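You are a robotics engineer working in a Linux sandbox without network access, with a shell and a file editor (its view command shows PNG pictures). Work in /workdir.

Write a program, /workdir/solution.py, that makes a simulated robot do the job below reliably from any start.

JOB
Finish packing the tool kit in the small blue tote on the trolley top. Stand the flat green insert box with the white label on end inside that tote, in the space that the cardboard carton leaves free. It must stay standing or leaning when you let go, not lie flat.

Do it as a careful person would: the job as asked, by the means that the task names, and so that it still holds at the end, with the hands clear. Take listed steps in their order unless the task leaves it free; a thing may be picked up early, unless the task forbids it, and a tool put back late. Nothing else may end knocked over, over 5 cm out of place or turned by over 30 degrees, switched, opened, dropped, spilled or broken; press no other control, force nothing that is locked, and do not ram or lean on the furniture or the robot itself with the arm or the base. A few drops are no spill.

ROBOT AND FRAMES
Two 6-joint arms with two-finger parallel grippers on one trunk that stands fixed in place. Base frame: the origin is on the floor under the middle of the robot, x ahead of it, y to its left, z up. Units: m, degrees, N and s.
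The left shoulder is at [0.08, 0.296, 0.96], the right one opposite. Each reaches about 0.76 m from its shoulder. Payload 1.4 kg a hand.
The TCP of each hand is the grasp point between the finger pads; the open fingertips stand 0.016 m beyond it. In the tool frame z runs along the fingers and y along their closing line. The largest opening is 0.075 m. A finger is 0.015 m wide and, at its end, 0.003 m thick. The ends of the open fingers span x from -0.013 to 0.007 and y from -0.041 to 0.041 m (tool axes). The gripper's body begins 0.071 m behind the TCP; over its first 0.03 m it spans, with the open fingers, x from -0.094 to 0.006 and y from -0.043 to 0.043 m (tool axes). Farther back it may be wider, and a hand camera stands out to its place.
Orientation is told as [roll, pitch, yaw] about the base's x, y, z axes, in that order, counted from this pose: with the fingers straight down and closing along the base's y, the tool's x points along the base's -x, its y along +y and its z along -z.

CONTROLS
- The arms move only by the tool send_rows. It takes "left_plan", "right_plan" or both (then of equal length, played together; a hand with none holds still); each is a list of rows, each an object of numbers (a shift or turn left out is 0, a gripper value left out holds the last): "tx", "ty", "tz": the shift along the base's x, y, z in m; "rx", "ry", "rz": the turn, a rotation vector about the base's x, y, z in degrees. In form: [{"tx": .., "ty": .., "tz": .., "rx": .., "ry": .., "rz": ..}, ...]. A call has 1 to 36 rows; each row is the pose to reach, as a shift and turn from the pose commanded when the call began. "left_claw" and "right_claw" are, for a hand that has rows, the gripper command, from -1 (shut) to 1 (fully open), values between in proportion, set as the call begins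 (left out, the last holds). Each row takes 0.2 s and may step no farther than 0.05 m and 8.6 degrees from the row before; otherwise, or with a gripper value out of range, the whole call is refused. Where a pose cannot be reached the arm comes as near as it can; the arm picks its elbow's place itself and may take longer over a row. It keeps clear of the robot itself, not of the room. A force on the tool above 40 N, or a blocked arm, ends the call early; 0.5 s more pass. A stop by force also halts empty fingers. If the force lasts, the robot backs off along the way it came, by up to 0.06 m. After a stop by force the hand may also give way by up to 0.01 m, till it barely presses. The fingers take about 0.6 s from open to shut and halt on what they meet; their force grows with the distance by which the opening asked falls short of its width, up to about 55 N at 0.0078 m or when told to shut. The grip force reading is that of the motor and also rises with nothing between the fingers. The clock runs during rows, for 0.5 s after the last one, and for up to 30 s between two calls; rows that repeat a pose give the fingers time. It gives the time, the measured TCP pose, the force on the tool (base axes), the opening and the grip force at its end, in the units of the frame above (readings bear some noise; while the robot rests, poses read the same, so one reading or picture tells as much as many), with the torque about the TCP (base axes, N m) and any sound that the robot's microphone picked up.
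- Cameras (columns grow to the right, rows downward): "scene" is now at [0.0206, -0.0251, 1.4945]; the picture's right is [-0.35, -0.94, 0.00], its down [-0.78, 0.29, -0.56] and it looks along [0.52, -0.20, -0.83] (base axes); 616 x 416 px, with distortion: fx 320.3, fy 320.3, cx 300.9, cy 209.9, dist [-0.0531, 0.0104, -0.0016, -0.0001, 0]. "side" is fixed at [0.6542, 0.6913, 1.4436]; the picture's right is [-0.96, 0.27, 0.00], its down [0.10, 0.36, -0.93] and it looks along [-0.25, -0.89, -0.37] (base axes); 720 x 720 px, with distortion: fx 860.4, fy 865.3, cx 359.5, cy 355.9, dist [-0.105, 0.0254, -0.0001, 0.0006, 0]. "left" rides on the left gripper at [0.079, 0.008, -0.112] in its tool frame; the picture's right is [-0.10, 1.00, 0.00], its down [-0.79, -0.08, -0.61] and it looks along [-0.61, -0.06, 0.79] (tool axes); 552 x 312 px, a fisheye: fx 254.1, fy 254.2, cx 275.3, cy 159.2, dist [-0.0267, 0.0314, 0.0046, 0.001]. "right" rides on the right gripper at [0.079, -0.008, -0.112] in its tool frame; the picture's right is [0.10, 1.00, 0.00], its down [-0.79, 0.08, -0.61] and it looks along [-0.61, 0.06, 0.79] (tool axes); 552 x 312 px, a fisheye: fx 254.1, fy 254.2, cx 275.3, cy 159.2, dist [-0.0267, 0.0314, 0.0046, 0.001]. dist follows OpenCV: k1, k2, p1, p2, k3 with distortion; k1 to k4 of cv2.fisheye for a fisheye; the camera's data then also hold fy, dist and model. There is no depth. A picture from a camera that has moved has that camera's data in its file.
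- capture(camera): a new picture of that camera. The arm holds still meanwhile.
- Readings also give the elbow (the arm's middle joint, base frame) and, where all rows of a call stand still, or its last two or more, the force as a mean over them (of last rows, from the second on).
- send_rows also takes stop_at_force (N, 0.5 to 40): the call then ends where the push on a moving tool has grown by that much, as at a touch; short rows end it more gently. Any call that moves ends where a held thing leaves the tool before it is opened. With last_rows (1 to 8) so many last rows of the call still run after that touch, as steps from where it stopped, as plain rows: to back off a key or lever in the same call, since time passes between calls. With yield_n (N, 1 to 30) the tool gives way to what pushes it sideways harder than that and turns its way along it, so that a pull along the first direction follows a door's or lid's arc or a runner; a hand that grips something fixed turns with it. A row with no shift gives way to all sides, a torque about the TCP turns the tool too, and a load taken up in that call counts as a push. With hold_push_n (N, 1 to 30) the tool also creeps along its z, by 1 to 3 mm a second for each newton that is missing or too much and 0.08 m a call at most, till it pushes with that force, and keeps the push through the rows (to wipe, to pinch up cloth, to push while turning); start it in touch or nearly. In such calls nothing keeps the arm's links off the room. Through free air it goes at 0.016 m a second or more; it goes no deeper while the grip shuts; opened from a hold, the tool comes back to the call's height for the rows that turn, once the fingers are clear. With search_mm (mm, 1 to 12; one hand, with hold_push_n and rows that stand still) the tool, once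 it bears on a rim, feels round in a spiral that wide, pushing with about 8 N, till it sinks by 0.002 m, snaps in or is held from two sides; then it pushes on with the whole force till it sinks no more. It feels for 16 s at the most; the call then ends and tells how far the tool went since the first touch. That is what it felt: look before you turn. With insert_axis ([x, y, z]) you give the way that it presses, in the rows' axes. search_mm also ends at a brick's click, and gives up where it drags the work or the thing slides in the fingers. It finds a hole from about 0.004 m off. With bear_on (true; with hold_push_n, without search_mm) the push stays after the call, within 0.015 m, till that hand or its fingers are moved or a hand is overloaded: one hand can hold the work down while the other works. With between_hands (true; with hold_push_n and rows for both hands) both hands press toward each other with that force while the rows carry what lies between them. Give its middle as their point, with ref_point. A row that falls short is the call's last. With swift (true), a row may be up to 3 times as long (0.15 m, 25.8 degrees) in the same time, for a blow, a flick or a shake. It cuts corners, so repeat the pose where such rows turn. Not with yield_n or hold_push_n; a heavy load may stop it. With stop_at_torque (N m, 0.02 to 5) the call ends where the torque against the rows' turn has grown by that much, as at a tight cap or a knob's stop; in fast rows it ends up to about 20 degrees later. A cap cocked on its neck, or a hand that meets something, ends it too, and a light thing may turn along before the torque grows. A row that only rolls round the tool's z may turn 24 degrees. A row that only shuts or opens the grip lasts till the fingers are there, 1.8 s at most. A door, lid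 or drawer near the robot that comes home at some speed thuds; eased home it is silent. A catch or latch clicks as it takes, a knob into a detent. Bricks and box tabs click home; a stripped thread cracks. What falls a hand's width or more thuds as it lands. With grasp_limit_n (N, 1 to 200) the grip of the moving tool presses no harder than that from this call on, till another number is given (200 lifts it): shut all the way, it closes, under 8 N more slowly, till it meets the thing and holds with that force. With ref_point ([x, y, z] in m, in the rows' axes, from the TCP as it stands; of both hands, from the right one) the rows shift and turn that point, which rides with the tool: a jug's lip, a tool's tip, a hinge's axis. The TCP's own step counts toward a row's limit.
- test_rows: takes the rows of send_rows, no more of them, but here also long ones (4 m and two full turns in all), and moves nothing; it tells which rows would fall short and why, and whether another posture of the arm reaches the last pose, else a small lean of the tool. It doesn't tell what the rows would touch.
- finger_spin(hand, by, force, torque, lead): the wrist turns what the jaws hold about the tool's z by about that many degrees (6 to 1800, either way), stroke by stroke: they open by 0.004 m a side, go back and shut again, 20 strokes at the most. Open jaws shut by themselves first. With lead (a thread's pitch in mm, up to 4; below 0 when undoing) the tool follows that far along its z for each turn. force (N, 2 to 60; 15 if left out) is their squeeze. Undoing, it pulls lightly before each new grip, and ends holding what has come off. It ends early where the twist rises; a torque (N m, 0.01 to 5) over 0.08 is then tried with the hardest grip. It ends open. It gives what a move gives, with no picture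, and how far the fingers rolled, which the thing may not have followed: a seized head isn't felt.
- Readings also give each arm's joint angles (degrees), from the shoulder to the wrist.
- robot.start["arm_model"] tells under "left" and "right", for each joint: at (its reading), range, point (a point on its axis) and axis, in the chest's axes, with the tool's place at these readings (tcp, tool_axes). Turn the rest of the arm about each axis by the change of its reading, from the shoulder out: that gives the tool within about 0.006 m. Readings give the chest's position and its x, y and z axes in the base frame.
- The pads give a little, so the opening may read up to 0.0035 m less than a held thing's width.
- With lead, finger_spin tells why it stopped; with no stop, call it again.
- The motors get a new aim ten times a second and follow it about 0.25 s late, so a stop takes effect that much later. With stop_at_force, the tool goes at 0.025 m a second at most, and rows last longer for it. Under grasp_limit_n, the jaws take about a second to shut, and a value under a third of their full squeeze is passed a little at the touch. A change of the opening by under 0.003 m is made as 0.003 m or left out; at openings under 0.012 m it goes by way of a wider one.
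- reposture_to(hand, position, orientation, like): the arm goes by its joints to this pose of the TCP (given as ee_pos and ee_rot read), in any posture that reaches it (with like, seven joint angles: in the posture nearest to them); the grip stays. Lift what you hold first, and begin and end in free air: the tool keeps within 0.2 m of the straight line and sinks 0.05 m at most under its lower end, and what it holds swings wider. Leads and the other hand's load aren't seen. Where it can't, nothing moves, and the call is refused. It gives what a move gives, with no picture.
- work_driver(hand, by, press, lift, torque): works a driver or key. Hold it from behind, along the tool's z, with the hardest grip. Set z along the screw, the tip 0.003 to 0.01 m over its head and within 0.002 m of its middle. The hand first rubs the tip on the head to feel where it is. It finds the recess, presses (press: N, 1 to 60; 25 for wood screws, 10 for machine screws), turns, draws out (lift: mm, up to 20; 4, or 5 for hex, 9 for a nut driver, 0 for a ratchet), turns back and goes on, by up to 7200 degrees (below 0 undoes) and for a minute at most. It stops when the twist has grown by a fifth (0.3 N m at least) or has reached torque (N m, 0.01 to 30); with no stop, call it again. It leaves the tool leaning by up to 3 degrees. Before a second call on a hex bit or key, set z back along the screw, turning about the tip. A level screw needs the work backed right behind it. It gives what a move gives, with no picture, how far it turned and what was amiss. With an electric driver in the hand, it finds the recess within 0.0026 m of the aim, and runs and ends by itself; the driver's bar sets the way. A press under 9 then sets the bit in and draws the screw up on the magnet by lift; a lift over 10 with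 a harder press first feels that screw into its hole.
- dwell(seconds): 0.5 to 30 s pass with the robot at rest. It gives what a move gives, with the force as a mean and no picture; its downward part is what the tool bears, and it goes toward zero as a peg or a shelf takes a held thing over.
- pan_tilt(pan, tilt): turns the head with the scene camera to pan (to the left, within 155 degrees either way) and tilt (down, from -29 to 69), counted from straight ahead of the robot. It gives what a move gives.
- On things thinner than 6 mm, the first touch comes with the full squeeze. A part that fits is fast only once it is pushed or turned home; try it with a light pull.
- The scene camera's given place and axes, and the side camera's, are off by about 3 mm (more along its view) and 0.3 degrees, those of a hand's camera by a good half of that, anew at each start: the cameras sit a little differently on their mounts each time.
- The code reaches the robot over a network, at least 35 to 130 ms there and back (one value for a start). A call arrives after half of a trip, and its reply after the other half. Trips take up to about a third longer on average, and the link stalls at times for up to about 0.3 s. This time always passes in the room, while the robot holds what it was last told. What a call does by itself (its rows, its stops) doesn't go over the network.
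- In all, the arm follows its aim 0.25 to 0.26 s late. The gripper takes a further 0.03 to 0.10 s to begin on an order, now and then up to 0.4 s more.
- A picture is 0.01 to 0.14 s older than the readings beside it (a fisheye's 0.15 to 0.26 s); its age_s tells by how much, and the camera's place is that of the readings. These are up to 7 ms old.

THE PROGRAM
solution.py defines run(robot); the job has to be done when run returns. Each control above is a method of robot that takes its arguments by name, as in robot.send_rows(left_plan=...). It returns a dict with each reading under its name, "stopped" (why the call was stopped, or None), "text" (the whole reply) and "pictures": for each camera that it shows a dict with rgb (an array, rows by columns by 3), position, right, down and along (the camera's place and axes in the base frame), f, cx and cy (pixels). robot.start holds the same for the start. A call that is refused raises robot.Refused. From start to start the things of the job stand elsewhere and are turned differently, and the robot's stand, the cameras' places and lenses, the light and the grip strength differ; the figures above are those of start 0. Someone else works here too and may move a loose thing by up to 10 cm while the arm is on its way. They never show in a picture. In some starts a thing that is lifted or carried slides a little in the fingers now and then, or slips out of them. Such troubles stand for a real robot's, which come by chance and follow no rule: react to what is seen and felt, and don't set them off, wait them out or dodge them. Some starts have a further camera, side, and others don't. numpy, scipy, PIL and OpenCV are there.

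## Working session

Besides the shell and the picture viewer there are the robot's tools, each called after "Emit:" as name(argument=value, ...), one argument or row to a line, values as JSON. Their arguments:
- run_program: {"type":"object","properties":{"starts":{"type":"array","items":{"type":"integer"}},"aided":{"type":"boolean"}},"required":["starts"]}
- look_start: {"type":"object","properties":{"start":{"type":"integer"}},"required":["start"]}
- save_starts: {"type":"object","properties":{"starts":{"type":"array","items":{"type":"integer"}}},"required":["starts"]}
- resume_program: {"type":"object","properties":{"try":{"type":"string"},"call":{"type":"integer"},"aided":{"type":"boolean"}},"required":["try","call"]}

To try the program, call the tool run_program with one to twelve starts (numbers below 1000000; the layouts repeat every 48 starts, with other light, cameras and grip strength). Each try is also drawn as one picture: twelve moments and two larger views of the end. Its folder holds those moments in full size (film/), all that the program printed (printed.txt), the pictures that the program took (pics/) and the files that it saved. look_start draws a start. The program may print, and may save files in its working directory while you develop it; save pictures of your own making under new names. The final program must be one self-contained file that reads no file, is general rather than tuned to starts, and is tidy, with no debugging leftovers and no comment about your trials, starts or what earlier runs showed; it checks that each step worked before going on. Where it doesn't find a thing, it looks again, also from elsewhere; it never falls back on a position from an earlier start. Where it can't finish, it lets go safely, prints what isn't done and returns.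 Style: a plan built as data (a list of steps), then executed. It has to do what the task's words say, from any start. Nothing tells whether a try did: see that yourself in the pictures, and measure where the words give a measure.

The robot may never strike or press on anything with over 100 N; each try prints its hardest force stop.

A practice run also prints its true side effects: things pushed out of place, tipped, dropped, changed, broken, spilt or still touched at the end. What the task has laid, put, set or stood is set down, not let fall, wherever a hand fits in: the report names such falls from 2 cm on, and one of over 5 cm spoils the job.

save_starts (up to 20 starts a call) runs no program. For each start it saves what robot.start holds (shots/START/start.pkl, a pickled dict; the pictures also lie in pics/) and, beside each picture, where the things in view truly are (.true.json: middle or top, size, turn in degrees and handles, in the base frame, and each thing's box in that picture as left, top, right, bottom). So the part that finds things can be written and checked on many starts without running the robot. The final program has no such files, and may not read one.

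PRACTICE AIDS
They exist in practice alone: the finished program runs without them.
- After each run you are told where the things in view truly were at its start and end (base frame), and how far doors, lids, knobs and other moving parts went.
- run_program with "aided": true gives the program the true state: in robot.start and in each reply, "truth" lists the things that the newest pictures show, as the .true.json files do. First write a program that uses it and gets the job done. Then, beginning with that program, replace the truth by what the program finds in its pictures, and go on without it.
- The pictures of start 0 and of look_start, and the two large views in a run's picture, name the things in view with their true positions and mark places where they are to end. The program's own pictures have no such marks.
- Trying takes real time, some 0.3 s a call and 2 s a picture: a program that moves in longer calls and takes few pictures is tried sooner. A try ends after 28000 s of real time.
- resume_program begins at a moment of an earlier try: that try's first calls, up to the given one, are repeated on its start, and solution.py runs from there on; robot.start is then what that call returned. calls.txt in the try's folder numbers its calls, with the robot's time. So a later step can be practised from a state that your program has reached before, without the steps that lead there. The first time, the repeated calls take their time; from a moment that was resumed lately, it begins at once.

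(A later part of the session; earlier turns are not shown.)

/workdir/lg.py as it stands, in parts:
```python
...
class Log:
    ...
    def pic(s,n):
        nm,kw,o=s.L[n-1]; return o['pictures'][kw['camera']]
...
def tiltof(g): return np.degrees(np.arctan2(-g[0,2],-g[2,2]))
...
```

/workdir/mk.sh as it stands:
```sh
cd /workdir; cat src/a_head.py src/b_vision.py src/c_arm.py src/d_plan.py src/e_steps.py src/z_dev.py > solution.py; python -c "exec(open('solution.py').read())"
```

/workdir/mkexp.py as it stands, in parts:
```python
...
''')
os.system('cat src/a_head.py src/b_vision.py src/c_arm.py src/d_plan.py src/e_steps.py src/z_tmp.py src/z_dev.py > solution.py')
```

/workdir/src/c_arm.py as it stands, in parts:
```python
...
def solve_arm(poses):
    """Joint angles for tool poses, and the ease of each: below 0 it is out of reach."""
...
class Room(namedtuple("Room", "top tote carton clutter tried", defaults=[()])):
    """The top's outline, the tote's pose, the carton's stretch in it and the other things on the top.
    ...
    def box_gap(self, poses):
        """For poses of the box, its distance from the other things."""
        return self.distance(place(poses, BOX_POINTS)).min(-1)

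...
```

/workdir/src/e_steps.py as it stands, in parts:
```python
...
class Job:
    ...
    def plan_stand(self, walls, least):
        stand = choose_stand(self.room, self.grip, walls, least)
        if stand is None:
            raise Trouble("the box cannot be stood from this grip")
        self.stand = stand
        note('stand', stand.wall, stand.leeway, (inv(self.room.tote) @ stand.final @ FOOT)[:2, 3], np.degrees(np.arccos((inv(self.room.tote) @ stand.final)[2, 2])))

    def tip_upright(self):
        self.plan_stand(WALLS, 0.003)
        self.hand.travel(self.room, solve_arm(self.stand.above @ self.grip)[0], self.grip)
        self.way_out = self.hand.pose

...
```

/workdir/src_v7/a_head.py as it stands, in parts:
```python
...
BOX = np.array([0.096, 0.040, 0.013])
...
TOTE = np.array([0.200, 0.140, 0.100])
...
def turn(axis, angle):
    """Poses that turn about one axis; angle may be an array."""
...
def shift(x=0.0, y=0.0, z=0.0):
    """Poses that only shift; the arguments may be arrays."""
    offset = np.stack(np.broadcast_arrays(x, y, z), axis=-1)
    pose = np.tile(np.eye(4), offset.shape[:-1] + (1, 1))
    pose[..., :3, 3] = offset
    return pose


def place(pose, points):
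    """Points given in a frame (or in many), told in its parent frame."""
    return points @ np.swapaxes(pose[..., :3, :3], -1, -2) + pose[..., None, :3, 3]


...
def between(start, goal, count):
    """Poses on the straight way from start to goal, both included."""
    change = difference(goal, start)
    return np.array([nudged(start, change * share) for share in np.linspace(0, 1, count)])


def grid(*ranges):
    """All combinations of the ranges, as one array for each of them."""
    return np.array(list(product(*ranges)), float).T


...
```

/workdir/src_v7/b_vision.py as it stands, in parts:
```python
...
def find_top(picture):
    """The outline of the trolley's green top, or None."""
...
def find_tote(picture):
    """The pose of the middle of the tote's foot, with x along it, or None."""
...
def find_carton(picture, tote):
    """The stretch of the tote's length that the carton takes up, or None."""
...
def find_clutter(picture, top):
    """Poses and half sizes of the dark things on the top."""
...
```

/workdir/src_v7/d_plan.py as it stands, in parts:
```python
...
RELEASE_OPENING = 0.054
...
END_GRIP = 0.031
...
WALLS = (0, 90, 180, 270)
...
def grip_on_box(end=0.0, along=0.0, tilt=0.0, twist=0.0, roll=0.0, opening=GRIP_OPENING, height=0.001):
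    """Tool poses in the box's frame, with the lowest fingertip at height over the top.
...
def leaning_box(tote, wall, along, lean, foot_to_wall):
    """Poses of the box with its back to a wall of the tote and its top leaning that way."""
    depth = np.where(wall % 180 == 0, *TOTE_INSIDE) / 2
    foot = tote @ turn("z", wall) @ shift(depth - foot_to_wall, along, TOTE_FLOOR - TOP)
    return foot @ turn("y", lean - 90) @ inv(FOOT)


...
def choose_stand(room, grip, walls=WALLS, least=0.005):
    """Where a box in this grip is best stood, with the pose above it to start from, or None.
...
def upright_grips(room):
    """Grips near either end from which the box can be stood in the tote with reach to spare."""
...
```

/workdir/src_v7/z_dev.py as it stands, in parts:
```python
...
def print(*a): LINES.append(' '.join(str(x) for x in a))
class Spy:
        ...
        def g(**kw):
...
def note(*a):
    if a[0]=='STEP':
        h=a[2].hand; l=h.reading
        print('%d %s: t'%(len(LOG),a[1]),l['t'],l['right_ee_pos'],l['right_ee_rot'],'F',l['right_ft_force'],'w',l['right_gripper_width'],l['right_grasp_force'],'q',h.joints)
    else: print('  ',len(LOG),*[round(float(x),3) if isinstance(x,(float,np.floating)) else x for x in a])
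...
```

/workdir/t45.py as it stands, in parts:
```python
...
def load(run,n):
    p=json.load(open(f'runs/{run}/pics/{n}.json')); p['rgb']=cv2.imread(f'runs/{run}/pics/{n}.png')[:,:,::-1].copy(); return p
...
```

```bash
cd /workdir && for s in 9630 183 119 359 9624 9607 9616 9617 65 545 401 4817; do echo "== $s"; awk '/MOVE stand/{p=1} /MOVE (carry|drag|hook)/{p=0} p' runs/039_start$s/notes.txt | grep -E "height|held|  stand|Trouble|foot miss|grasp the|feel for" | grep -v "height 0.0[12]" | sed -E 's/\[[^]]*\] \[([^]]*)\] 0\.[0-9]+$/ grip \1/; s/: t .* F/ F/; s/ q .*//' | tr -s ' ' | head -14| cut -c1-110 | tr '\n' ';'; echo; done
```

```text
== 9630
 34 height 0.007 True;34 feel for the top F [0.6, 0.6, 2.6] w 0.0622 0.1;35 grasp the box F [-0.8, -0.2, 3.6] w 0.04 17.3; 38 held 0.982 [ 0.0025 -0.0002 -0.001 -0.2012 -0.0814 1.676 ] [0.0366 0.0011 0.0098] 1.0;Trouble: could not tip it upright over the tote: the box cannot be stood from this grip; STOP 43 stopped in row 2 (right hand): the held thing left the tool; the commanded pose is now the measured o; 59 height 0.007 True;59 feel for the top F [-1.9, 1.0, 1.2] w 0.0614 0.2;60 grasp the box F [0.0, 0.4, 2.5] w 0.0396 17.0; 63 held 0.981 [ 0.0016 -0.0001 -0.0015 -0.2965 1.3136 1.0052] [0.0356 0.0007 0.0105] 1.0; 65 held 0.975 [ 0.0001 -0.0009 0.0023 0.3551 -0.9869 -0.5765] [0.0366 0.0012 0.0121] 1.0; 69 held 0.994 [-0.0001 -0. -0.0001 0.1134 -0.2753 0.0331] [0.0365 0.0012 0.0118] 1.0; 72 held 0.983 grip 0.042 0.0015 0.0137; 74 foot miss [ 0.0009 0.0002 0.0033 0.0983 -0.2408 -0.0268];
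== 183
 114 height 0.003 True;114 feel for the top F [-0.6, -2.0, 1.6] w 0.0618 0.1;115 grasp the box F [-0.1, 2.0, 3.6] w 0.0397 15.8; 118 held 0.955 grip 0.0363 0.0011 0.0113; 120 held 0.971 grip 0.0351 0.001 0.014 ; 124 held 0.984 grip 0.0352 0.0008 0.013 ; 126 held 0.969 grip 0.0358 0.0006 0.0128; 129 foot miss [ 0.0015 0.002 -0.0017 0.2558 -0.109 0.0946];
== 119
 79 height 0.003 False; 84 height 0.004 True;84 feel for the top F [-2.2, -0.1, 0.3] w 0.0622 0.0;85 grasp the box F [5.8, -1.9, 3.7] w 0.0398 16.1; 88 held 0.988 grip 0.0361 -0.0008 0.0104; 90 held 0.972 grip 0.0356 -0.0025 0.0111; 93 held 0.991 grip 0.0357 -0.002 0.0096; 95 held 0.98 grip 0.0359 -0.0017 0.0108; 97 foot miss [ 0.0032 0.0028 -0.0014 0.4484 -0.2655 0.0521];
== 359
 71 height 0.002 False; 76 height 0.001 True;76 feel for the top F [-3.9, 0.9, 1.7] w 0.062 0.0;77 grasp the box F [2.9, -0.1, 3.5] w 0.0399 15.9; 80 held 0.985 grip 0.0347 -0.0023 0.011 ; 82 held 0.967 grip 0.0357 -0.0012 0.0137; 86 held 0.955 grip 0.0442 -0.0016 0.0126; 89 held 0.964 grip 0.0441 -0.0014 0.0136; 91 foot miss [ 0.0024 0.0015 -0.0005 -0.0769 -0.3627 -0.0488];
== 9624
 36 height 0.004 True;36 feel for the top F [-1.8, -1.0, 3.1] w 0.0621 0.1;37 grasp the box F [-2.4, -1.4, 4.0] w 0.0397 16.4; 40 held 0.957 grip 0.0369 -0.0006 0.0117; 42 held 0.967 grip 0.0354 -0.0007 0.0139; 46 held 0.976 grip 0.036 -0.0007 0.0135; 50 held 0.962 grip 0.0359 -0.0006 0.0135; 52 foot miss [0. 0.0012 0. 0.2924 0.1699 0.2711];
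== 9607
 38 height 0.005 True;38 feel for the top F [-2.6, -3.0, 1.3] w 0.0624 0.1;39 grasp the box F [-1.2, -0.6, 2.8] w 0.0396 17.3; 42 held 0.96 grip 0.0382 0.002 0.0106; 44 held 0.971 grip 0.037 0.0015 0.013 ; 47 held 0.988 grip 0.0374 0.0015 0.0135; 49 held 0.966 grip 0.0373 0.0012 0.0118; 51 foot miss [-0.0002 -0. 0.0009 0.215 0.2552 0.1848];
== 9616
 31 height 0.001 False; 35 height 0.001 True;35 feel for the top F [-2.6, -0.3, 3.5] w 0.0624 0.1;36 grasp the box F [-2.3, 0.5, 4.5] w 0.0396 17.7; 39 held 0.976 grip 0.0371 0.0024 0.0114; 41 held 0.971 grip 0.0397 0.0023 0.0144; 44 held 0.997 grip 0.0395 0.0029 0.0147; 48 held 0.994 grip 0.0396 0.0027 0.014 ; 51 foot miss [ 0.0019 0.0008 0.0014 0.2569 -0.0774 -0.1325];
== 9617
 85 height 0.001 False; 89 height 0.001 True;89 feel for the top F [0.2, 1.1, 5.0] w 0.0616 0.1;90 grasp the box F [-0.3, 1.0, 4.6] w 0.0395 19.4; 93 held 0.961 grip 0.0364 0.0021 0.0121; 95 held 0.967 grip 0.0378 0.0007 0.0155; 99 held 0.978 grip 0.0381 0.0008 0.015 ; 101 held 0.982 grip 0.0379 0.0003 0.015 ; 103 foot miss [ 0.0055 0.0018 -0.0003 0.4036 -0.7547 0.0009];
== 65
 111 height -0.002 False; 117 height 0.0 True;117 feel for the top F [-2.9, -1.6, 2.2] w 0.0619 0.1;118 grasp the box F [-2.8, -1.9, 1.7] w 0.0398 19.3; 121 held 0.96 grip 0.0386 -0.0003 0.0209;Trouble: could not check the grip: the box has slid to the fingertips; 137 height 0.0 False; 143 height -0.002 True;143 feel for the top F [-1.5, -1.3, 2.3] w 0.0622 0.1;144 grasp the box F [0.1, 2.2, 2.9] w 0.0396 19.2; 147 held 0.958 grip 0.038 -0.0002 0.0122; 149 held 0.967 grip 0.0369 0.0003 0.0143; 152 held 0.976 grip 0.0369 0.0003 0.0134; 154 held 0.974 grip 0.0369 0.0004 0.0132;
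== 545
 51 height -0.0 False; 57 height -0.004 True;57 feel for the top F [-0.5, -0.3, 5.6] w 0.0615 0.1;58 grasp the box F [-1.7, 1.4, 6.0] w 0.0395 19.5; 61 held 0.949 grip 0.0369 -0.0004 0.0125; 63 held 0.965 grip 0.0357 0.0001 0.0134; 67 held 0.988 grip 0.0362 0.0005 0.0132; 69 held 0.965 grip 0.0358 0.0002 0.0128; 71 foot miss [0.0001 0.0006 0.0008 0.1752 0.1136 0.1125];
== 401
 64 height -0.0 False; 68 height -0.0 True;68 feel for the top F [-0.5, 1.3, 3.9] w 0.0616 0.1;69 grasp the box F [0.4, 2.0, 5.1] w 0.0396 19.5; 72 held 0.957 grip 0.0368 -0.0007 0.0121; 74 held 0.978 grip 0.036 -0.0015 0.0131; 78 held 0.992 grip 0.0364 -0.0014 0.0127; 80 held 0.983 grip 0.0367 -0.0014 0.0133; 82 foot miss [ 0.0024 0.001 0.0005 0.2404 -0.0828 -0.0181];
== 4817
 76 height -0.0 False; 82 height -0.005 False;82 feel for the top F [-0.5, 0.9, 5.2] w 0.062 0.1;83 grasp the box F [1.3, 3.1, 7.0] w 0.0398 18.1; 86 held 0.951 grip 0.0361 0.0005 0.0126; 88 held 0.957 grip 0.0347 0. 0.0155; 92 held 0.981 grip 0.0349 0.0003 0.0149; 94 held 0.955 grip 0.0356 0.0002 0.0135; 97 foot miss [ 0.0054 0.0033 0.0015 0.7069 -0.9141 0.0077];
```

```bash
cd /workdir && sed -n '/MOVE stand/,$p' runs/039_start9630/notes.txt | cut -c1-200 | head -60; sed -n '/MOVE stand/,$p' runs/039_start65/notes.txt | cut -c1-200 | head -24
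```

```text
   25 MOVE stand True [ 0.4156 -0.2472] -102.677 [ 0.0362 -0.      0.0126] [-0.3256  0.     -0.9455] False
25 find the box and a move for it: t 35.6 [0.2797, -0.3217, 1.1879] [-1.2, -48.5, -4.4] F [0.0, 0.9, -2.3] w 0.0625 0.0 q [ -5.  -27.3  83.8  75.   90.8  -0.3]
26 go over the box: t 43.1 [0.4101, -0.2661, 0.971] [-0.1, 18.6, -102.8] F [-2.3, 0.9, -0.2] w 0.0625 0.1 q [-10.1  13.7  96.3  69.1  71.5  92.9]
   27 sight 1.0 [-0.0015  0.0002 -0.0089  1.7325  1.2406 -3.1637]
27 find it with the hand's camera: t 43.1 [0.4101, -0.2661, 0.971] [-0.1, 18.6, -102.8] F [-2.3, 0.9, -0.2] w 0.0625 0.1 q [-10.1  13.7  96.3  69.1  71.5  92.9]
   29 miss 0.984 [-0.0082 -0.0014  0.0188] [ 0.0009 -0.0004 -0.0076  1.9312  1.7128 -2.9245]
   29 height 0.019 False
29 close in on it: t 44.9 [0.4083, -0.2752, 0.9296] [-1.6, 20.5, -106.2] F [-2.5, 2.2, 1.3] w 0.0625 0.1 q [-12.5  15.6 104.4  60.3  69.4  93.4]
   34 miss 0.987 [-0.002  -0.0015  0.0057] [ 0.0012 -0.0013 -0.0081  1.581   1.9471 -2.7495]
   34 height 0.007 True
34 bring the fingers round it: t 48.3 [0.4068, -0.2818, 0.916] [-2.5, 21.2, -106.4] F [0.6, 0.6, 2.6] w 0.0622 0.1 q [-14.   17.4 105.6  58.8  68.7  91.7]
34 feel for the top: t 48.3 [0.4068, -0.2818, 0.916] [-2.5, 21.2, -106.4] F [0.6, 0.6, 2.6] w 0.0622 0.1 q [-14.   17.4 105.6  58.8  68.7  91.7]
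35 grasp the box: t 51.3 [0.4029, -0.2815, 0.9152] [-4.0, 20.8, -106.6] F [-0.8, -0.2, 3.6] w 0.04 17.3 q [-13.9  17.8 105.   60.3  69.   91.3]
37 lift it: t 53.4 [0.403, -0.2846, 0.9351] [-3.8, 19.9, -106.5] F [0.0, 0.7, -1.8] w 0.04 16.8 q [-14.   16.7 101.5  65.   70.   91.3]
      [38 right] ('box', [0.41, -0.251, 0.925], -106.0, 1, [0.917, 0.932]) ('tote', [0.5, -0.031], -90.0)
   38 held 0.982 [ 0.0025 -0.0002 -0.001  -0.2012 -0.0814  1.676 ] [0.0366 0.0011 0.0098] 1.0
38 check the grip: t 53.4 [0.403, -0.2846, 0.9351] [-3.8, 19.9, -106.5] F [0.0, 0.7, -1.8] w 0.04 16.8 q [-14.   16.7 101.5  65.   70.   91.3]
Trouble: could not tip it upright over the tote: the box cannot be stood from this grip
      [39 scene] ('box', [0.411, -0.251, 0.925], -106.0, 1, [0.917, 0.932]) ('tote', [0.5, -0.031], -90.0)
   40  False False
40 choose a free place: t 53.4 [0.403, -0.2846, 0.9351] [-3.8, 19.9, -106.5] F [0.0, 0.7, -1.8] w 0.04 16.8 q [-14.   16.7 101.5  65.   70.   91.3]
   40 low way 1
41 carry the box to a free place: t 55.6 [0.4143, -0.2814, 0.9375] [0.6, 20.0, -103.5] F [0.6, -1.2, 0.4] w 0.04 16.9 q [-13.1  16.  101.8  61.4  70.   90.7]
   STOP 43 stopped in row 2 (right hand): the held thing left the tool; the commanded pose is now the measured one
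43 set it down: t 57.9 [0.4129, -0.2783, 0.9291] [1.3, 21.9, -102.9] F [-1.2, -0.2, -0.6] w 0.0159 0.1 q [-13.4  16.  104.6  58.3  68.1  89.9]
44 let go: t 59.6 [0.4128, -0.2778, 0.9291] [1.3, 21.9, -102.8] F [-0.5, -0.1, -0.3] w 0.0614 0.1 q [-13.3  16.  104.6  58.3  68.1  89.9]
45 back off: t 61.0 [0.4161, -0.261, 0.9709] [0.5, 22.0, -103.0] F [1.5, -1.3, -0.7] w 0.0614 0.0 q [-10.5  14.3  97.   67.1  68.   92.9]
46 move the arm out of the view: t 66.0 [0.28, -0.3224, 1.1867] [0.8, -48.2, -6.0] F [-0.1, 0.4, -3.3] w 0.0614 0.1 q [ -6.8 -27.1  83.8  75.2  88.5  -0.6]
      [48 scene] ('box', [0.426, -0.245, 0.906], -100.0, 0, [0.9, 0.913]) ('tote', [0.5, -0.031], -90.0)
   48 MOVE stand True [ 0.4256 -0.2429] -99.159 [ 0.0362 -0.      0.0126] [-0.3256  0.     -0.9455] False
48 find the box and a move for it: t 66.0 [0.28, -0.3224, 1.1867] [0.8, -48.2, -6.0] F [-0.1, 0.4, -3.3] w 0.0614 0.1 q [ -6.8 -27.1  83.8  75.2  88.5  -0.6]
49 go over the box: t 73.3 [0.4193, -0.2612, 0.9712] [0.9, 18.8, -97.9] F [0.3, 1.5, 1.8] w 0.0614 0.0 q [-9.1 16.8 92.5 70.2 71.2 89. ]
   50 sight 1.0 [-0.0021 -0.0002 -0.0078  2.1974  1.2129 -1.5039]
50 find it with the hand's camera: t 73.3 [0.4193, -0.2612, 0.9712] [0.9, 18.8, -97.9] F [0.3, 1.5, 1.8] w 0.0614 0.0 q [-9.1 16.8 92.5 70.2 71.2 89. ]
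   52 miss 0.984 [-0.008  -0.0024  0.0196] [ 0.0005 -0.0001 -0.0071  2.2844  0.9703 -1.4782]
   52 height 0.02 False
52 close in on it: t 75.0 [0.4192, -0.2715, 0.9306] [-2.0, 20.7, -101.7] F [1.1, 0.0, 0.8] w 0.0614 0.1 q [-11.6  20.   98.4  63.7  69.3  89.4]
   59 miss 0.985 [-0.0017 -0.0014  0.0059] [ 0.0014 -0.0006 -0.0075  2.1155  0.9801 -1.1183]
   59 height 0.007 True
59 bring the fingers round it: t 80.0 [0.4197, -0.278, 0.9163] [-1.6, 21.3, -101.2] F [-1.9, 1.0, 1.2] w 0.0614 0.2 q [-12.8  21.3 100.1  60.9  68.7  87.6]
59 feel for the top: t 80.0 [0.4197, -0.278, 0.9163] [-1.6, 21.3, -101.2] F [-1.9, 1.0, 1.2] w 0.0614 0.2 q [-12.8  21.3 100.1  60.9  68.7  87.6]
60 grasp the box: t 83.3 [0.4145, -0.2788, 0.9159] [-2.7, 20.5, -101.0] F [0.0, 0.4, 2.5] w 0.0396 17.0 q [-12.8  21.3 100.   62.3  69.6  87.1]
62 lift it: t 85.4 [0.4144, -0.2821, 0.9364] [-2.8, 19.4, -101.0] F [0.0, 0.0, -3.7] w 0.0396 16.8 q [-12.8  20.3  96.1  67.2  70.8  87. ]
      [63 right] ('box', [0.419, -0.248, 0.925], -100.0, 1, [0.918, 0.933]) ('tote', [0.5, -0.031], -90.0)
   63 held 0.981 [ 0.0016 -0.0001 -0.0015 -0.2965  1.3136  1.0052] [0.0356 0.0007 0.0105] 1.0
63 check the grip: t 85.4 [0.4144, -0.2821, 0.9364] [-2.8, 19.4, -101.0] F [0.0, 0.0, -3.7] w 0.0396 16.8 q [-12.8  20.3  96.1  67.2  70.8  87. ]
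   63 stand 270.0 0.007 [ 0.045 -0.036] 74.5
64 tip it upright over the tote: t 92.5 [0.5236, 0.0156, 1.1198] [-1.8, -62.0, 3.3] F [-0.3, -0.2, 1.1] w 0.0396 17.0 q [ 42.9  34.5  45.4  45.5 125.9  21.7]
      [65 right] ('box', [0.523, 0.024, 1.091], -8.0, 87, [1.042, 1.139]) ('tote', [0.5, -0.031], -90.0)
   65 held 0.975 [ 0.0001 -0.0009  0.0023  0.3551 -0.9869 -0.5765] [0.0366 0.0012 0.0121] 1.0
65 check the grip again: t 92.5 [0.5236, 0.0156, 1.1198] [-1.8, -62.0, 3.3] F [-0.3, -0.2, 1.1] w 0.0396 17.0 q [ 42.9  34.5  45.4  45.5 125.9  21.7]
      [66 scene] ('box', [0.523, 0.023, 1.091], -7.0, 87, [1.042, 1.139]) ('tote', [0.5, -0.031], -90.0)
   66 check tote 0.601 [ 0.0004  0.0004 -0.     -0.0004  0.0003  0.1714]
66 check the tote: t 92.5 [0.5236, 0.0156, 1.1198] [-1.8, -62.0, 3.3] F [-0.3, -0.2, 1.1] w 0.0396 17.0 q [ 42.9  34.5  45.4  45.5 125.9  21.7]
   66 stand 270.0 0.008 [ 0.045 -0.036] 74.5
      [69 right] ('box', [0.518, 0.026, 1.036], -8.0, 84, [0.987, 1.085]) ('tote', [0.5, -0.031], -90.0)
   69 held 0.994 [-0.0001 -0.     -0.0001  0.1134 -0.2753  0.0331] [0.0365 0.0012 0.0118] 1.0
   69 tote 0.852 [-0.0006 -0.0122 -0.0056 -1.09    2.1593 -1.1387]
69 dip its foot into the tote: t 95.9 [0.5199, 0.0186, 1.0664] [-1.1, -59.8, 1.2] F [1.1, -0.2, -2.5] w 0.0396 16.9 q [ 43.3  32.   60.2  36.4 126.5  24.8]
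   69 stand 270.0 0.008 [ 0.045 -0.036] 74.5
   101 MOVE stand True [ 0.429  -0.2659] 115.211 [0.0362 0.     0.0126] [-0.3256  0.     -0.9455] False
101 find the box and a move for it: t 148.3 [0.2802, -0.3223, 1.1865] [1.7, -48.5, -7.4] F [1.6, 2.2, -0.2] w 0.0619 0.1 q [ -6.7 -27.5  84.2  74.7  88.9   0.5]
102 go over the box: t 156.3 [0.4191, -0.2498, 0.9724] [-0.7, 18.4, 114.8] F [-0.1, -1.5, 2.5] w 0.0619 0.1 q [ 23.   15.9  93.2  69.5 108.4 -92.1]
   103 sight 0.984 [-0.0088 -0.0063  0.0006 -0.6962  0.     -1.3072]
103 find it with the hand's camera: t 156.3 [0.4191, -0.2498, 0.9724] [-0.7, 18.4, 114.8] F [-0.1, -1.5, 2.5] w 0.0619 0.1 q [ 23.   15.9  93.2  69.5 108.4 -92.1]
   105 miss 0.965 [-0.0081 -0.0008  0.0207] [-0.0086 -0.0055  0.001   0.1327 -0.4168 -1.4423]
   105 height 0.021 False
105 close in on it: t 158.2 [0.4096, -0.2452, 0.9407] [0.3, 19.9, 114.5] F [0.8, -0.6, 2.4] w 0.0619 0.0 q [ 25.   16.9  99.8  63.8 109.9 -89.4]
   111 miss 0.971 [ 0.0012  0.0001 -0.0024] [-0.0089 -0.0058  0.0017  0.258  -0.8137 -1.3453]
   111 height -0.002 False
111 bring the fingers round it: t 162.5 [0.4049, -0.2376, 0.9183] [-0.3, 19.0, 113.7] F [2.6, 0.3, -0.9] w 0.0619 0.2 q [ 26.1  17.7 103.6  59.2 109.  -87.6]
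   117 miss 0.973 [ 0.0014  0.0001 -0.0004] [-0.0087 -0.007  -0.0007  0.6118 -0.9207 -1.6802]
   117 height 0.0 True
117 feel for the top: t 166.6 [0.4049, -0.2384, 0.918] [-0.8, 19.5, 113.6] F [-2.9, -1.6, 2.2] w 0.0619 0.1 q [ 26.2  17.4 104.3  58.3 109.6 -87.5]
118 grasp the box: t 169.4 [0.4013, -0.2394, 0.9173] [0.8, 19.2, 114.0] F [-2.8, -1.9, 1.7] w 0.0398 19.3 q [ 26.2  17.8 103.8  59.9 109.2 -87.5]
120 lift it: t 171.6 [0.4, -0.2372, 0.9326] [1.8, 18.1, 114.3] F [-0.8, 0.9, -1.6] w 0.0372 18.5 q [ 26.1  17.5 100.2  64.8 108.  -87.5]
      [121 right] ('box', [0.415, -0.266, 0.912], 116.0, 1, [0.905, 0.919]) ('tote', [0.55, -0.031], -90.0)
   121 held 0.96 [-0.0008 -0.0002  0.0074  0.229   2.7575 -0.7292] [ 0.0386 -0.0003  0.0209] 0.979
Trouble: could not check the grip: the box has slid to the fingertips
   123  False False
123 choose a free place: t 171.6 [0.4, -0.2372, 0.9326] [1.8, 18.1, 114.3] F [-0.8, 0.9, -1.6] w 0.0372 18.5 q [ 26.1  17.5 100.2  64.8 108.  -87.5]
   123 low way 1
124 carry the box to a free place: t 173.4 [0.4039, -0.2352, 0.95] [-0.6, 17.7, 119.0] F [2.5, 2.2, -1.7] w 0.0372 18.6 q [ 25.9  13.4 101.2  63.8 107.7 -93.4]
126 set it down: t 175.6 [0.4013, -0.2372, 0.9305] [-0.5, 16.8, 118.9] F [-0.1, -0.2, 0.9] w 0.0372 19.3 q [ 25.4  13.7 105.1  59.6 106.8 -93.8]
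```

```bash
cd /workdir && cat > t61.py <<'P'
exec(open('lg.py').read())
lg=Log('039_start9630'); p=lg.pic(25)
top,tote=find_top(p),find_tote(p); room=Room(top,tote,find_carton(p,tote),find_clutter(p,top),[])
print(tote[:2,3],room.carton)
for dx,dy in ((0,0),(0.05,0),(0.1,0),(0,-0.05),(0.1,-0.05)):
    r=room._replace(tote=shift(dx,dy)@tote)
    print('tote',r.tote[:2,3],'planned tilt',[round(tiltof(g)) for g in upright_grips(r) if g[0,3]>0])
    for h in (-0.002,0,0.002):
        out=[]
        for tilt in (13,15,17,19,21,23,25):
            s=choose_stand(r,grip_on_box(0,END_GRIP,tilt,height=h),least=-0.002)
            out.append('%4.1f'%(1000*s.leeway) if s else '  --')
        print('  h',h,*out)
P
python t61.py
```

```text
[ 0.4979 -0.0291] (np.float64(-0.091), np.float64(-0.01499999999999993))
tote [ 0.4979 -0.0291] planned tilt [19, 22, 16, 25]
  h -0.002  0.6  0.5  1.3  1.9  3.0  3.6  3.6
  h 0  6.7  8.4  7.6  7.6  7.6  7.7  5.4
  h 0.002  6.2  7.3  7.3  9.0  9.6  9.6  9.6
tote [ 0.5479 -0.0291] planned tilt [19, 22, 16]
  h -0.002  0.3  0.4  8.7  8.5  8.7  8.7  8.4
  h 0  6.7  8.4  7.6  7.6  7.6  7.7  7.7
  h 0.002  6.2  7.3  7.3  9.0  9.6  9.6  8.4
tote [ 0.5979 -0.0291] planned tilt [16, 13]
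  h -0.002  2.5  5.3  5.0  2.5 -0.9   --   --
  h 0  6.7  7.0  5.5  2.5 -0.0   --   --
  h 0.002  6.2  8.9  6.4  2.8 -0.0   --   --
tote [ 0.4979 -0.0791] planned tilt [19, 22, 16, 25]
  h -0.002  0.7  0.5  1.6  1.7  3.0  3.6  3.6
  h 0  6.7  8.4  7.6  7.6  7.6  7.7  5.4
  h 0.002  6.2  7.3  7.3  9.0  9.6  9.6  9.6
tote [ 0.5979 -0.0791] planned tilt [19, 16]
  h -0.002  2.5  6.4  8.7  8.5  8.7  4.8  2.1
  h 0  6.7  8.4  7.6  7.6  7.6  5.8  2.5
  h 0.002  6.2  7.3  7.3  9.0  9.2  6.7  2.5
```

```bash
cd /workdir && cat > t62.py <<'P'
exec(open('lg.py').read())
lg=Log('039_start9630'); p=lg.pic(25)
top,tote=find_top(p),find_tote(p); room=Room(top,tote,find_carton(p,tote),find_clutter(p,top),[])
def dbg(room,grip,walls=WALLS,n=10):
    wall, along, lean, foot_to_wall = grid(walls, np.arange(-0.05, 0.051, 0.005),(15.5, 17, 18.5), (0.031, 0.034))
    boxes = leaning_box(room.tote, wall, along, lean, foot_to_wall)
    length = place(inv(room.tote), boxes[:, :3, 3])[:, 0]
    beside = np.maximum(room.carton[0] - length, length - room.carton[1]) - BOX[1] / 2
    leeway = np.minimum(room.leeway(boxes @ grip, RELEASE_OPENING), beside / 2)
    merit = np.minimum(leeway, 0.009) + 0.05 * beside - 0.001 * np.abs(lean - 17) - 0.8 * foot_to_wall
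    for k in [k for k in np.argsort(-merit) if leeway[k] > 0.003][:n]:
        facing = room.tote @ turn("z", wall[k])
        facing[:3, 3] = (boxes[k] @ grip)[:3, 3]
        back, raised, swung = grid((0.015, 0.03, 0.045), (0, 7, 14), (0, -10, 10))
        starts = (facing @ shift(-back, 0, TOTE[2] + 0.02) @ turn("z", swung) @ turn("y", -raised) @ inv(facing) @ boxes[k])
        ways = np.array([between(start, boxes[k], 12) for start in starts])
        g1=room.leeway(ways @ grip, BOX[1]); g2=room.box_gap(ways) + 0.012
        gaps = np.minimum(g1,g2)
        ease = np.minimum(gaps, np.linspace(0.02, 0.01, 12)) - np.linspace(0.02, 0.01, 12)
        best = np.argmax(ease.min(1) - 0.02 * back - 1e-4 * (raised + np.abs(swung)))
        print(wall[k],round(along[k],3),lean[k],foot_to_wall[k],'lee %.1f merit %.1f'%(1000*leeway[k],1000*merit[k]),back[best],raised[best],swung[best],np.round(1000*g1[best]).astype(int),np.round(1000*solve_arm(ways[best]@grip)[1]).astype(int)[[0,5,11]])
for h in (-0.002,-0.001,0):
    print('h',h); dbg(room,grip_on_box(0,END_GRIP,21,height=h),n=7)
P
python t62.py
```

```text
h -0.002
0.0 0.01 17.0 0.031 lee 3.5 merit -17.9 0.015 14.0 -10.0 [25 25 25 24 24 23 21 15  9  5  3  3] [36 33 26]
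0.0 0.005 17.0 0.031 lee 3.5 merit -17.9 0.015 14.0 -10.0 [23 22 22 22 21 20 20 15  9  5  3  3] [33 29 22]
0.0 -0.005 17.0 0.031 lee 3.5 merit -17.9 0.015 14.0 -10.0 [18 17 17 16 15 15 14 13  9  5  3  3] [25 21 14]
0.0 -0.015 17.0 0.031 lee 3.5 merit -17.9 0.015 14.0 -10.0 [12 12 11 11 10  9  8  8  7  5  3  3] [17 13  5]
0.0 0.05 17.0 0.031 lee 3.5 merit -17.9 0.015 7.0 0.0 [10 14 17 20 23 26 28 19  8 -2 -2 -2] [15 37 59]
0.0 -0.0 17.0 0.031 lee 3.5 merit -17.9 0.015 14.0 -10.0 [20 20 19 19 18 18 17 15  9  5  3  3] [29 25 18]
0.0 -0.01 17.0 0.031 lee 3.5 merit -17.9 0.015 14.0 -10.0 [15 14 14 13 13 12 11 10  9  5  3  3] [21 17 10]
h -0.001
270.0 0.045 15.5 0.031 lee 6.7 merit -17.6 0.03 7.0 0.0 [17 19 21 23 25 27 28 30 26 16  9  7] [24 38 48]
270.0 0.045 15.5 0.034 lee 9.5 merit -17.7 0.045 7.0 0.0 [23 25 27 28 30 31 32 33 31 21 14 10] [33 44 50]
270.0 0.05 15.5 0.031 lee 6.3 merit -17.7 0.045 7.0 0.0 [20 22 24 25 27 28 29 30 27 19 11  7] [29 40 45]
270.0 0.045 17.0 0.034 lee 7.5 merit -17.7 0.045 7.0 0.0 [19 20 22 24 25 26 27 28 29 19 12  7] [26 38 43]
270.0 0.04 15.5 0.031 lee 6.7 merit -17.9 0.03 7.0 0.0 [19 21 23 25 27 29 30 32 26 16  9  7] [27 41 51]
270.0 0.04 15.5 0.034 lee 9.7 merit -18.0 0.03 7.0 0.0 [20 22 24 26 28 30 32 33 28 19 12 10] [29 43 53]
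270.0 0.04 17.0 0.034 lee 7.5 merit -18.0 0.045 7.0 0.0 [21 22 24 26 27 28 29 30 29 19 12  7] [29 41 46]
h 0
270.0 0.045 15.5 0.031 lee 7.6 merit -16.7 0.045 7.0 0.0 [22 24 26 28 29 30 31 32 30 20 12  8] [32 43 48]
270.0 0.045 17.0 0.034 lee 8.4 merit -16.8 0.045 7.0 0.0 [19 21 22 24 25 27 28 29 29 20 13  8] [27 38 44]
270.0 0.04 15.5 0.031 lee 7.6 merit -16.9 0.03 7.0 0.0 [19 22 24 26 27 29 31 32 27 17 10  8] [28 41 52]
270.0 0.04 17.0 0.034 lee 8.4 merit -17.0 0.045 7.0 0.0 [21 23 24 26 27 29 30 31 30 20 13  8] [30 41 47]
270.0 0.05 17.0 0.031 lee 5.4 merit -17.1 0.045 7.0 0.0 [16 17 19 21 22 23 24 25 26 17 10  5] [22 33 39]
270.0 0.035 15.5 0.031 lee 7.6 merit -17.2 0.03 7.0 0.0 [21 24 26 28 29 31 33 34 27 17 10  8] [30 44 55]
270.0 0.035 17.0 0.034 lee 8.4 merit -17.3 0.045 7.0 0.0 [23 25 26 28 29 31 32 33 30 20 13  8] [33 44 50]
```

```bash
cd /workdir && for s in 9617 359 401; do echo == $s; sed -n '/MOVE stand/,$p' runs/039_start$s/notes.txt | sed -n '/check the grip:/,$p' | grep -vE "^[0-9]+ (check|move|find)" | cut -c1-175; done
```

```text
== 9617
   93 stand 270.0 0.008 [ 0.04  -0.036] 74.5
94 tip it upright over the tote: t 136.9 [0.5593, 0.0131, 1.118] [0.0, -68.0, -1.4] F [-8.0, -8.4, -6.5] w 0.0395 19.9 q [ 41.2  36.9  47.   34.9 128.9  19. ]
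      [95 right] ('box', [0.569, 0.013, 1.082], 162.0, 93, [1.033, 1.13]) ('tote', [0.55, -0.031], -90.0)
   95 held 0.967 [-0.0012  0.0014  0.0052  0.5403 -2.9865  0.5307] [0.0378 0.0007 0.0155] 0.996
   96 check tote 0.547 [ 0.0002  0.001  -0.     -0.0003  0.0001  0.106 ]
   96 stand 270.0 0.009 [ 0.03  -0.036] 73.0
      [99 right] ('box', [0.562, 0.009, 1.031], 7.0, 85, [0.982, 1.079]) ('tote', [0.55, -0.031], -90.0)
   99 held 0.978 [ 0.0004 -0.0001 -0.0002  0.0423 -0.2537  0.0538] [0.0381 0.0008 0.015 ] 0.996
   99 tote 0.871 [ 0.0046 -0.0079 -0.0009  0.4486  0.7618 -1.5734]
99 dip its foot into the tote: t 139.7 [0.5589, 0.0059, 1.0695] [0.6, -60.0, -0.6] F [2.0, 2.8, 2.0] w 0.0395 20.2 q [ 39.   37.9  50.6  38.1 122.9  22.3]
   99 stand 270.0 0.008 [ 0.02  -0.036] 73.0
      [101 right] ('box', [0.576, -0.012, 0.999], 2.0, 81, [0.951, 1.048]) ('tote', [0.55, -0.031], -90.0)
   101 held 0.982 [-0.      0.0004 -0.0002  0.3222  0.2744  0.1703] [0.0379 0.0003 0.015 ] 0.995
   101 tote 0.875 [ 0.0005  0.0009  0.0006  0.1569 -0.0641  0.0229]
101 lower it further: t 141.4 [0.5755, -0.0147, 1.0387] [0.9, -55.5, -1.7] F [1.4, 0.5, -0.6] w 0.0395 20.1 q [ 35.4  40.8  49.8  39.7 119.   23. ]
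   101 stand 270.0 0.008 [ 0.025 -0.036] 73.0
   103 foot miss [ 0.0055  0.0018 -0.0003  0.4036 -0.7547  0.0009]
   103 down [ 0.027  -0.0414  0.0048] 73.744
      [104 right] ('box', [0.597, -0.004, 0.953], -3.0, 76, [0.905, 1.002]) ('tote', [0.55, -0.031], -90.0)
104 set its foot on the floor: t 144.5 [0.5996, -0.0079, 0.9927] [2.4, -51.2, -2.9] F [7.2, 5.8, 3.0] w 0.0395 20.2 q [ 33.6  51.3  39.2  43.3 115.4  24.3]
105 let it lean on the wall: t 146.7 [0.5989, -0.0074, 0.9918] [2.2, -51.1, -2.7] F [3.3, 1.9, 2.1] w 0.0535 0.1 q [ 33.7  51.3  39.4  43.3 115.5  24.3]
106 draw the fingers back: t 148.3 [0.5764, -0.0093, 1.0109] [2.6, -50.8, -3.1] F [7.8, 4.4, 2.6] w 0.0535 0.0 q [ 34.8  45.2  45.8  43.7 116.1  25.7]
107 rise out of the tote: t 151.3 [0.5562, 0.0144, 1.1098] [-1.3, -66.9, -0.4] F [-3.4, -3.2, -3.5] w 0.0535 0.0 q [ 41.5  37.1  47.5  35.8 129.1  19.8]
      [110 scene] ('box', [0.597, -0.004, 0.953], 0.0, 75, [0.905, 1.001]) ('tote', [0.55, -0.031], -90.0)
The job is done: the insert box stands on end in the tote.
== 359
   80 stand 270.0 0.003 [ 0.045 -0.036] 73.0
81 tip it upright over the tote: t 110.9 [0.6191, 0.0093, 1.1169] [6.8, -72.8, -4.6] F [4.2, 4.0, 2.2] w 0.0396 16.1 q [ 36.1  44.1  40.3  25.8 122.   13.1]
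      [82 right] ('box', [0.633, 0.003, 1.064], -172.0, 86, [1.016, 1.113]) ('tote', [0.6, -0.031], -90.0)
   82 held 0.967 [-0.0004 -0.0005  0.0038  0.1592 -1.9564  1.1398] [ 0.0357 -0.0012  0.0137] 0.97
   83 check tote 0.601 [ 0.0003  0.0009 -0.     -0.0001  0.0002  0.0871]
   83 stand 270.0 0.009 [ 0.03  -0.036] 74.5
      [86 right] ('box', [0.636, -0.008, 1.006], -170.0, 85, [0.958, 1.055]) ('tote', [0.6, -0.031], -90.0)
   86 held 0.955 [ 0.0065  0.0008  0.0043  0.0406 -4.6719  0.9224] [ 0.0442 -0.0016  0.0126] 0.893
   86 tote 0.866 [ 0.0007  0.0091  0.0145  2.0392 -2.972   0.8721]
86 dip its foot into the tote: t 113.9 [0.6242, -0.0039, 1.0668] [2.6, -69.3, -1.5] F [1.6, 1.3, -1.8] w 0.0396 16.0 q [ 34.6  42.8  51.2  20.3 120.8  14. ]
   86 stand 270.0 0.005 [ 0.015 -0.036] 74.5
      [89 right] ('box', [0.634, -0.019, 1.003], 176.0, 80, [0.954, 1.052]) ('tote', [0.6, -0.031], -90.0)
   89 held 0.964 [-0.0001 -0.0001  0.0004 -0.2347  0.7419 -0.0311] [ 0.0441 -0.0014  0.0136] 0.893
   89 tote 0.868 [ 0.001   0.0015 -0.0026 -0.4457 -0.0258  0.154 ]
89 lower it further: t 116.3 [0.6279, -0.0156, 1.0624] [5.7, -63.8, -2.8] F [-8.7, -5.0, -2.2] w 0.0396 16.2 q [ 32.   45.7  42.8  30.6 115.3  16.2]
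   89 stand 270.0 0.006 [ 0.015 -0.036] 74.5
   91 foot miss [ 0.0024  0.0015 -0.0005 -0.0769 -0.3627 -0.0488]
   91 down [ 0.0164 -0.0384  0.0043] 74.862
      [92 right] ('box', [0.643, -0.015, 0.953], -179.0, 75, [0.905, 1.001]) ('tote', [0.6, -0.031], -90.0)
92 set its foot on the floor: t 119.4 [0.6437, -0.0089, 1.0129] [3.5, -59.7, -0.9] F [7.3, 6.3, 4.4] w 0.0396 15.7 q [ 31.4  55.   34.   34.5 114.1  17.2]
93 let it lean on the wall: t 121.0 [0.6437, -0.0091, 1.0125] [3.5, -59.7, -0.9] F [4.7, 3.1, 2.3] w 0.0535 0.0 q [ 31.4  55.   34.1  34.4 114.1  17.2]
94 draw the fingers back: t 122.6 [0.6147, -0.0137, 1.016] [2.2, -57.8, 0.6] F [9.0, 5.2, 3.1] w 0.0535 0.0 q [ 32.5  46.1  48.1  31.6 114.5  18. ]
95 rise out of the tote: t 125.4 [0.6183, 0.0096, 1.1214] [9.1, -73.2, -6.8] F [-7.9, -6.2, -5.4] w 0.0535 0.1 q [ 36.1  43.8  40.1  25.7 121.9  13.4]
      [98 scene] ('box', [0.645, -0.015, 0.953], -180.0, 72, [0.905, 1.0]) ('tote', [0.6, -0.031], -90.0)
The job is done: the insert box stands on end in the tote.
== 401
   72 stand 270.0 0.008 [ 0.045 -0.036] 74.5
73 tip it upright over the tote: t 104.4 [0.5611, 0.007, 1.1158] [-0.6, -66.4, 1.0] F [0.7, -0.7, 0.7] w 0.0396 19.8 q [ 39.9  36.3  47.5  35.7 125.8  18. ]
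      [74 right] ('box', [0.567, 0.007, 1.079], 50.0, 88, [1.03, 1.128]) ('tote', [0.55, -0.031], -90.0)
   74 held 0.978 [-0.0008  0.0006  0.0004  0.3924  0.7303 -0.0641] [ 0.036  -0.0015  0.0131] 0.989
   75 check tote 0.615 [ 0.0001  0.0009 -0.     -0.0002 -0.0001 -0.0348]
   75 stand 270.0 0.009 [ 0.045 -0.036] 74.5
      [78 right] ('box', [0.575, 0.017, 1.032], 11.0, 86, [0.983, 1.08]) ('tote', [0.55, -0.031], -90.0)
   78 held 0.992 [ 0.0003 -0.0001 -0.      0.0395 -0.4341  0.0314] [ 0.0364 -0.0014  0.0127] 0.99
   78 tote 0.862 [ 0.0007 -0.0001 -0.0004  0.7235  1.1552 -1.3802]
78 dip its foot into the tote: t 107.0 [0.572, 0.0134, 1.0687] [2.3, -64.3, -0.9] F [-2.2, -1.6, -1.0] w 0.0396 20.0 q [ 39.   37.3  55.3  28.7 123.2  19.5]
   78 stand 270.0 0.008 [ 0.045 -0.036] 74.5
      [80 right] ('box', [0.576, 0.015, 0.999], 2.0, 81, [0.951, 1.048]) ('tote', [0.55, -0.031], -90.0)
   80 held 0.983 [ 0.0001 -0.0001  0.0005  0.2929  0.2875  0.1267] [ 0.0367 -0.0014  0.0133] 0.956
   80 tote 0.868 [ 0.0005 -0.0003  0.0005 -0.0534 -0.2568 -0.169 ]
80 lower it further: t 108.5 [0.5761, 0.0112, 1.0375] [2.5, -58.6, -2.0] F [0.0, 0.6, 0.6] w 0.0396 19.9 q [ 37.8  41.9  50.5  34.8 120.8  22.8]
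   80 stand 270.0 0.009 [ 0.045 -0.036] 74.5
   82 foot miss [ 0.0024  0.001   0.0005  0.2404 -0.0828 -0.0181]
   82 down [ 0.0461 -0.0384  0.0055] 74.578
      [83 right] ('box', [0.594, 0.015, 0.953], -1.0, 76, [0.905, 1.002]) ('tote', [0.55, -0.031], -90.0)
83 set its foot on the floor: t 111.3 [0.5965, 0.0114, 0.9923] [3.2, -54.1, -2.7] F [5.4, 4.0, 2.2] w 0.0396 19.0 q [ 35.7  50.1  43.5  37.6 117.3  24.2]
84 let it lean on the wall: t 113.8 [0.5959, 0.0128, 0.992] [3.2, -54.2, -2.6] F [-0.2, 0.5, 0.8] w 0.0536 0.0 q [ 35.8  50.1  43.5  37.6 117.3  24.2]
85 draw the fingers back: t 115.4 [0.5725, 0.0096, 1.004] [3.4, -53.8, -2.6] F [-2.1, -2.8, -1.9] w 0.0536 0.1 q [ 37.   43.4  52.3  36.2 117.9  25.3]
86 rise out of the tote: t 118.4 [0.5598, 0.0081, 1.1143] [0.2, -66.0, 0.1] F [0.5, -1.2, -1.7] w 0.0536 0.1 q [ 40.   36.4  47.3  36.4 125.6  18.7]
      [89 scene] ('box', [0.596, 0.015, 0.953], 1.0, 74, [0.905, 1.001]) ('tote', [0.55, -0.031], -90.0)
The job is done: the insert box stands on end in the tote.
```

```bash
cd /workdir && grep -hE "^ +[0-9]+ stand " runs/0[23]*/notes.txt | awk '{print $3}' | sort | uniq -c; grep -lE "^ +[0-9]+ stand (0.0|180.0) " runs/0[23]*/notes.txt; grep -c "cannot be stood" runs/0[23]*/notes.txt | grep -v ":0"; python - <<'P'
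import pickle
start,LOG=pickle.load(open('/workdir/runs/039_start401/log.pkl','rb'))
last=None
for i,(n,kw,o) in enumerate(LOG,1):
    for t in o.get('truth',[]):
        if 'carton' in t['name'] and (t['centre'],t['yaw'])!=last: last=(t['centre'],t['yaw']); print(i,n,last)
P
```

```text
    405 270.0
runs/021_start147/notes.txt:1
runs/039_start9630/notes.txt:1
1 send_rows ([0.55, -0.086, 0.925], -90.0)
32 send_rows ([0.549, -0.086, 0.925], -90.0)
```

```bash
cd /workdir && python - <<'P'
def sub(f,a,b):
    s=open(f).read(); assert s.count(a)==1,(f,a,s.count(a)); open(f,'w').write(s.replace(a,b))
sub('src/d_plan.py','''    merit = np.minimum(leeway, 0.009) + 0.05 * beside - 0.001 * np.abs(lean - 17) - 0.8 * foot_to_wall
''','''    best_on_wall = np.where(wall[:, None] == wall, leeway, -np.inf).max(1)
    merit = (np.minimum(leeway, 0.009) + np.minimum(best_on_wall, 0.009) + 0.05 * beside
             - 0.001 * np.abs(lean - 17) - 0.8 * foot_to_wall)
''')
P
sed -i 's/for h in (-0.002,0,0.002)/for h in (-0.004,-0.002,0,0.002)/; s/least=-0.002/least=0.003/; s/out.append(.*/out.append("%4.1f\/%3d"%(1000*s.leeway,s.wall) if s else "      --")/' t61.py && python t61.py
```

```text
[ 0.4979 -0.0291] (np.float64(-0.091), np.float64(-0.01499999999999993))
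tote [ 0.4979 -0.0291] planned tilt [19, 22, 16, 25]
  h -0.004       --  4.5/270  6.7/270  6.8/270  6.8/270  6.8/270  6.7/270
  h -0.002       --  6.4/270  8.7/270  8.5/270  8.7/270  8.7/270  8.8/270
  h 0  6.7/270  8.4/270  7.6/270  7.6/270  7.6/270  7.7/270  7.7/270
  h 0.002  6.2/270  7.3/270  7.3/270  9.0/270  9.6/270  9.6/270  9.6/270
tote [ 0.5479 -0.0291] planned tilt [19, 22, 16]
  h -0.004       --  4.5/270  6.7/270  6.8/270  6.8/270  6.8/270  6.9/270
  h -0.002  4.8/270  6.4/270  8.7/270  8.5/270  8.7/270  8.7/270  8.4/270
  h 0  6.7/270  8.4/270  7.6/270  7.6/270  7.6/270  7.7/270  7.7/270
  h 0.002  6.2/270  7.3/270  7.3/270  9.0/270  9.6/270  9.6/270  8.4/270
tote [ 0.5979 -0.0291] planned tilt [16, 13]
  h -0.004  3.8/270  3.4/270  3.7/270       --       --       --       --
  h -0.002  5.8/270  5.3/270  5.0/270       --       --       --       --
  h 0  6.7/270  7.0/270  5.5/270  3.5/270       --       --       --
  h 0.002  6.2/270  8.9/270  6.4/270  4.4/270       --       --       --
tote [ 0.4979 -0.0791] planned tilt [19, 22, 16, 25]
  h -0.004       --  4.5/270  6.7/270  6.8/270  6.8/270  6.8/270  6.8/270
  h -0.002       --  6.4/270  8.7/270  8.5/270  8.7/270  8.7/270  8.8/270
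  h 0  6.7/270  8.4/270  7.6/270  7.6/270  7.6/270  7.7/270  7.7/270
  h 0.002  6.2/270  7.3/270  7.3/270  9.0/270  9.6/270  9.6/270  9.6/270
tote [ 0.5979 -0.0791] planned tilt [19, 16]
  h -0.004  3.8/270  4.5/270  6.7/270  6.8/270  6.8/270  3.8/270       --
  h -0.002  4.8/270  6.4/270  8.7/270  8.5/270  8.7/270  4.8/270       --
  h 0  6.7/270  8.4/270  7.6/270  7.6/270  7.6/270  5.8/270  3.2/270
  h 0.002  6.2/270  7.3/270  7.3/270  9.0/270  9.2/270  6.7/270  4.1/270
```

```bash
cd /workdir && python - <<'P'
import glob,re,collections
tot=collections.defaultdict(set); lee=collections.defaultdict(list)
for f in sorted(glob.glob('runs/0*/notes.txt')):
    t=open(f).read(); m=re.search(r"\('tote', \[([^\]]*)\]",t); st=int(f.split('start')[1].split('/')[0])
    if not m: continue
    tot[m.group(1)].add(st%48)
    if int(f[5:8])>=21:
        for x in re.findall(r"check the grip: t[^\n]*\n +\d+ stand \S+ (\S+)",t): lee[m.group(1),f[5:8]=='039'].append(round(float(x)*1000))
for k in tot: print(k,sorted(tot[k]))
for k in sorted(lee): print(k,lee[k])
P
grep -n "note('stand'" src/e_steps.py
```

```text
0.55, -0.031 [0, 5, 6, 9, 14, 17, 24, 39]
0.55, -0.081 [8, 10, 13, 18]
0.5, -0.031 [3, 11, 12, 30]
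0.5, -0.081 [1, 4, 16]
0.6, -0.031 [2, 15, 23]
0.6, -0.081 [7, 19]
('0.5, -0.031', False) [10, 8, 8, 8, 8, 8, 7, 9]
('0.5, -0.031', True) [7]
('0.5, -0.081', False) [8, 8, 9, 9]
('0.5, -0.081', True) [7]
('0.55, -0.031', False) [7, 8, 8, 8, 8, 9, 8, 9, 9, 7, 9, 7, 7, 8, 9, 7, 9, 8, 8, 8, 7, 7, 7, 9, 7, 9, 7, 8, 8, 8, 8, 9, 9]
('0.55, -0.031', True) [7, 8, 8, 8, 8, 8, 7]
('0.55, -0.081', False) [8, 8, 9, 9, 8, 8, 8]
('0.6, -0.031', False) [8, 7, 7, 9, 8, 7, 9, 7, 7, 6, 8, 8, 8, 9, 7, 6, 8, 9, 8, 4, 4, 8, 7, 8, 6, 5, 8, 6, 7, 4, 5, 8, 7, 6, 6, 8, 8]
('0.6, -0.031', True) [6, 3]
('0.6, -0.081', False) [9, 9, 8, 8, 7, 9]
('0.6, -0.081', True) [9]
268:        note('stand', stand.wall, stand.leeway, (inv(self.room.tote) @ stand.final @ FOOT)[:2, 3], np.degrees(np.arccos((inv(self.room.tote) @ stand.final)[2, 2])))
```

```bash
cd /workdir && python - <<'P'
def sub(f,a,b):
    s=open(f).read(); assert s.count(a)==1,(f,a,s.count(a)); open(f,'w').write(s.replace(a,b))
sub('src/e_steps.py',"note('stand', stand.wall, stand.leeway, ","note('stand', stand.wall, stand.leeway, 'tilt', tiltof(self.move.grip), tiltof(self.grip), ")
sub('src/e_steps.py',"self.plan_stand(WALLS, 0.003)","self.plan_stand(WALLS, 0.002)")
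sub('src/z_dev.py',"LOG=[];","def tiltof(g): return round(np.degrees(np.arctan2(-g[0,2],-g[2,2])),1)\nLOG=[];")
P
sh mk.sh
```

```text
(no output)
```

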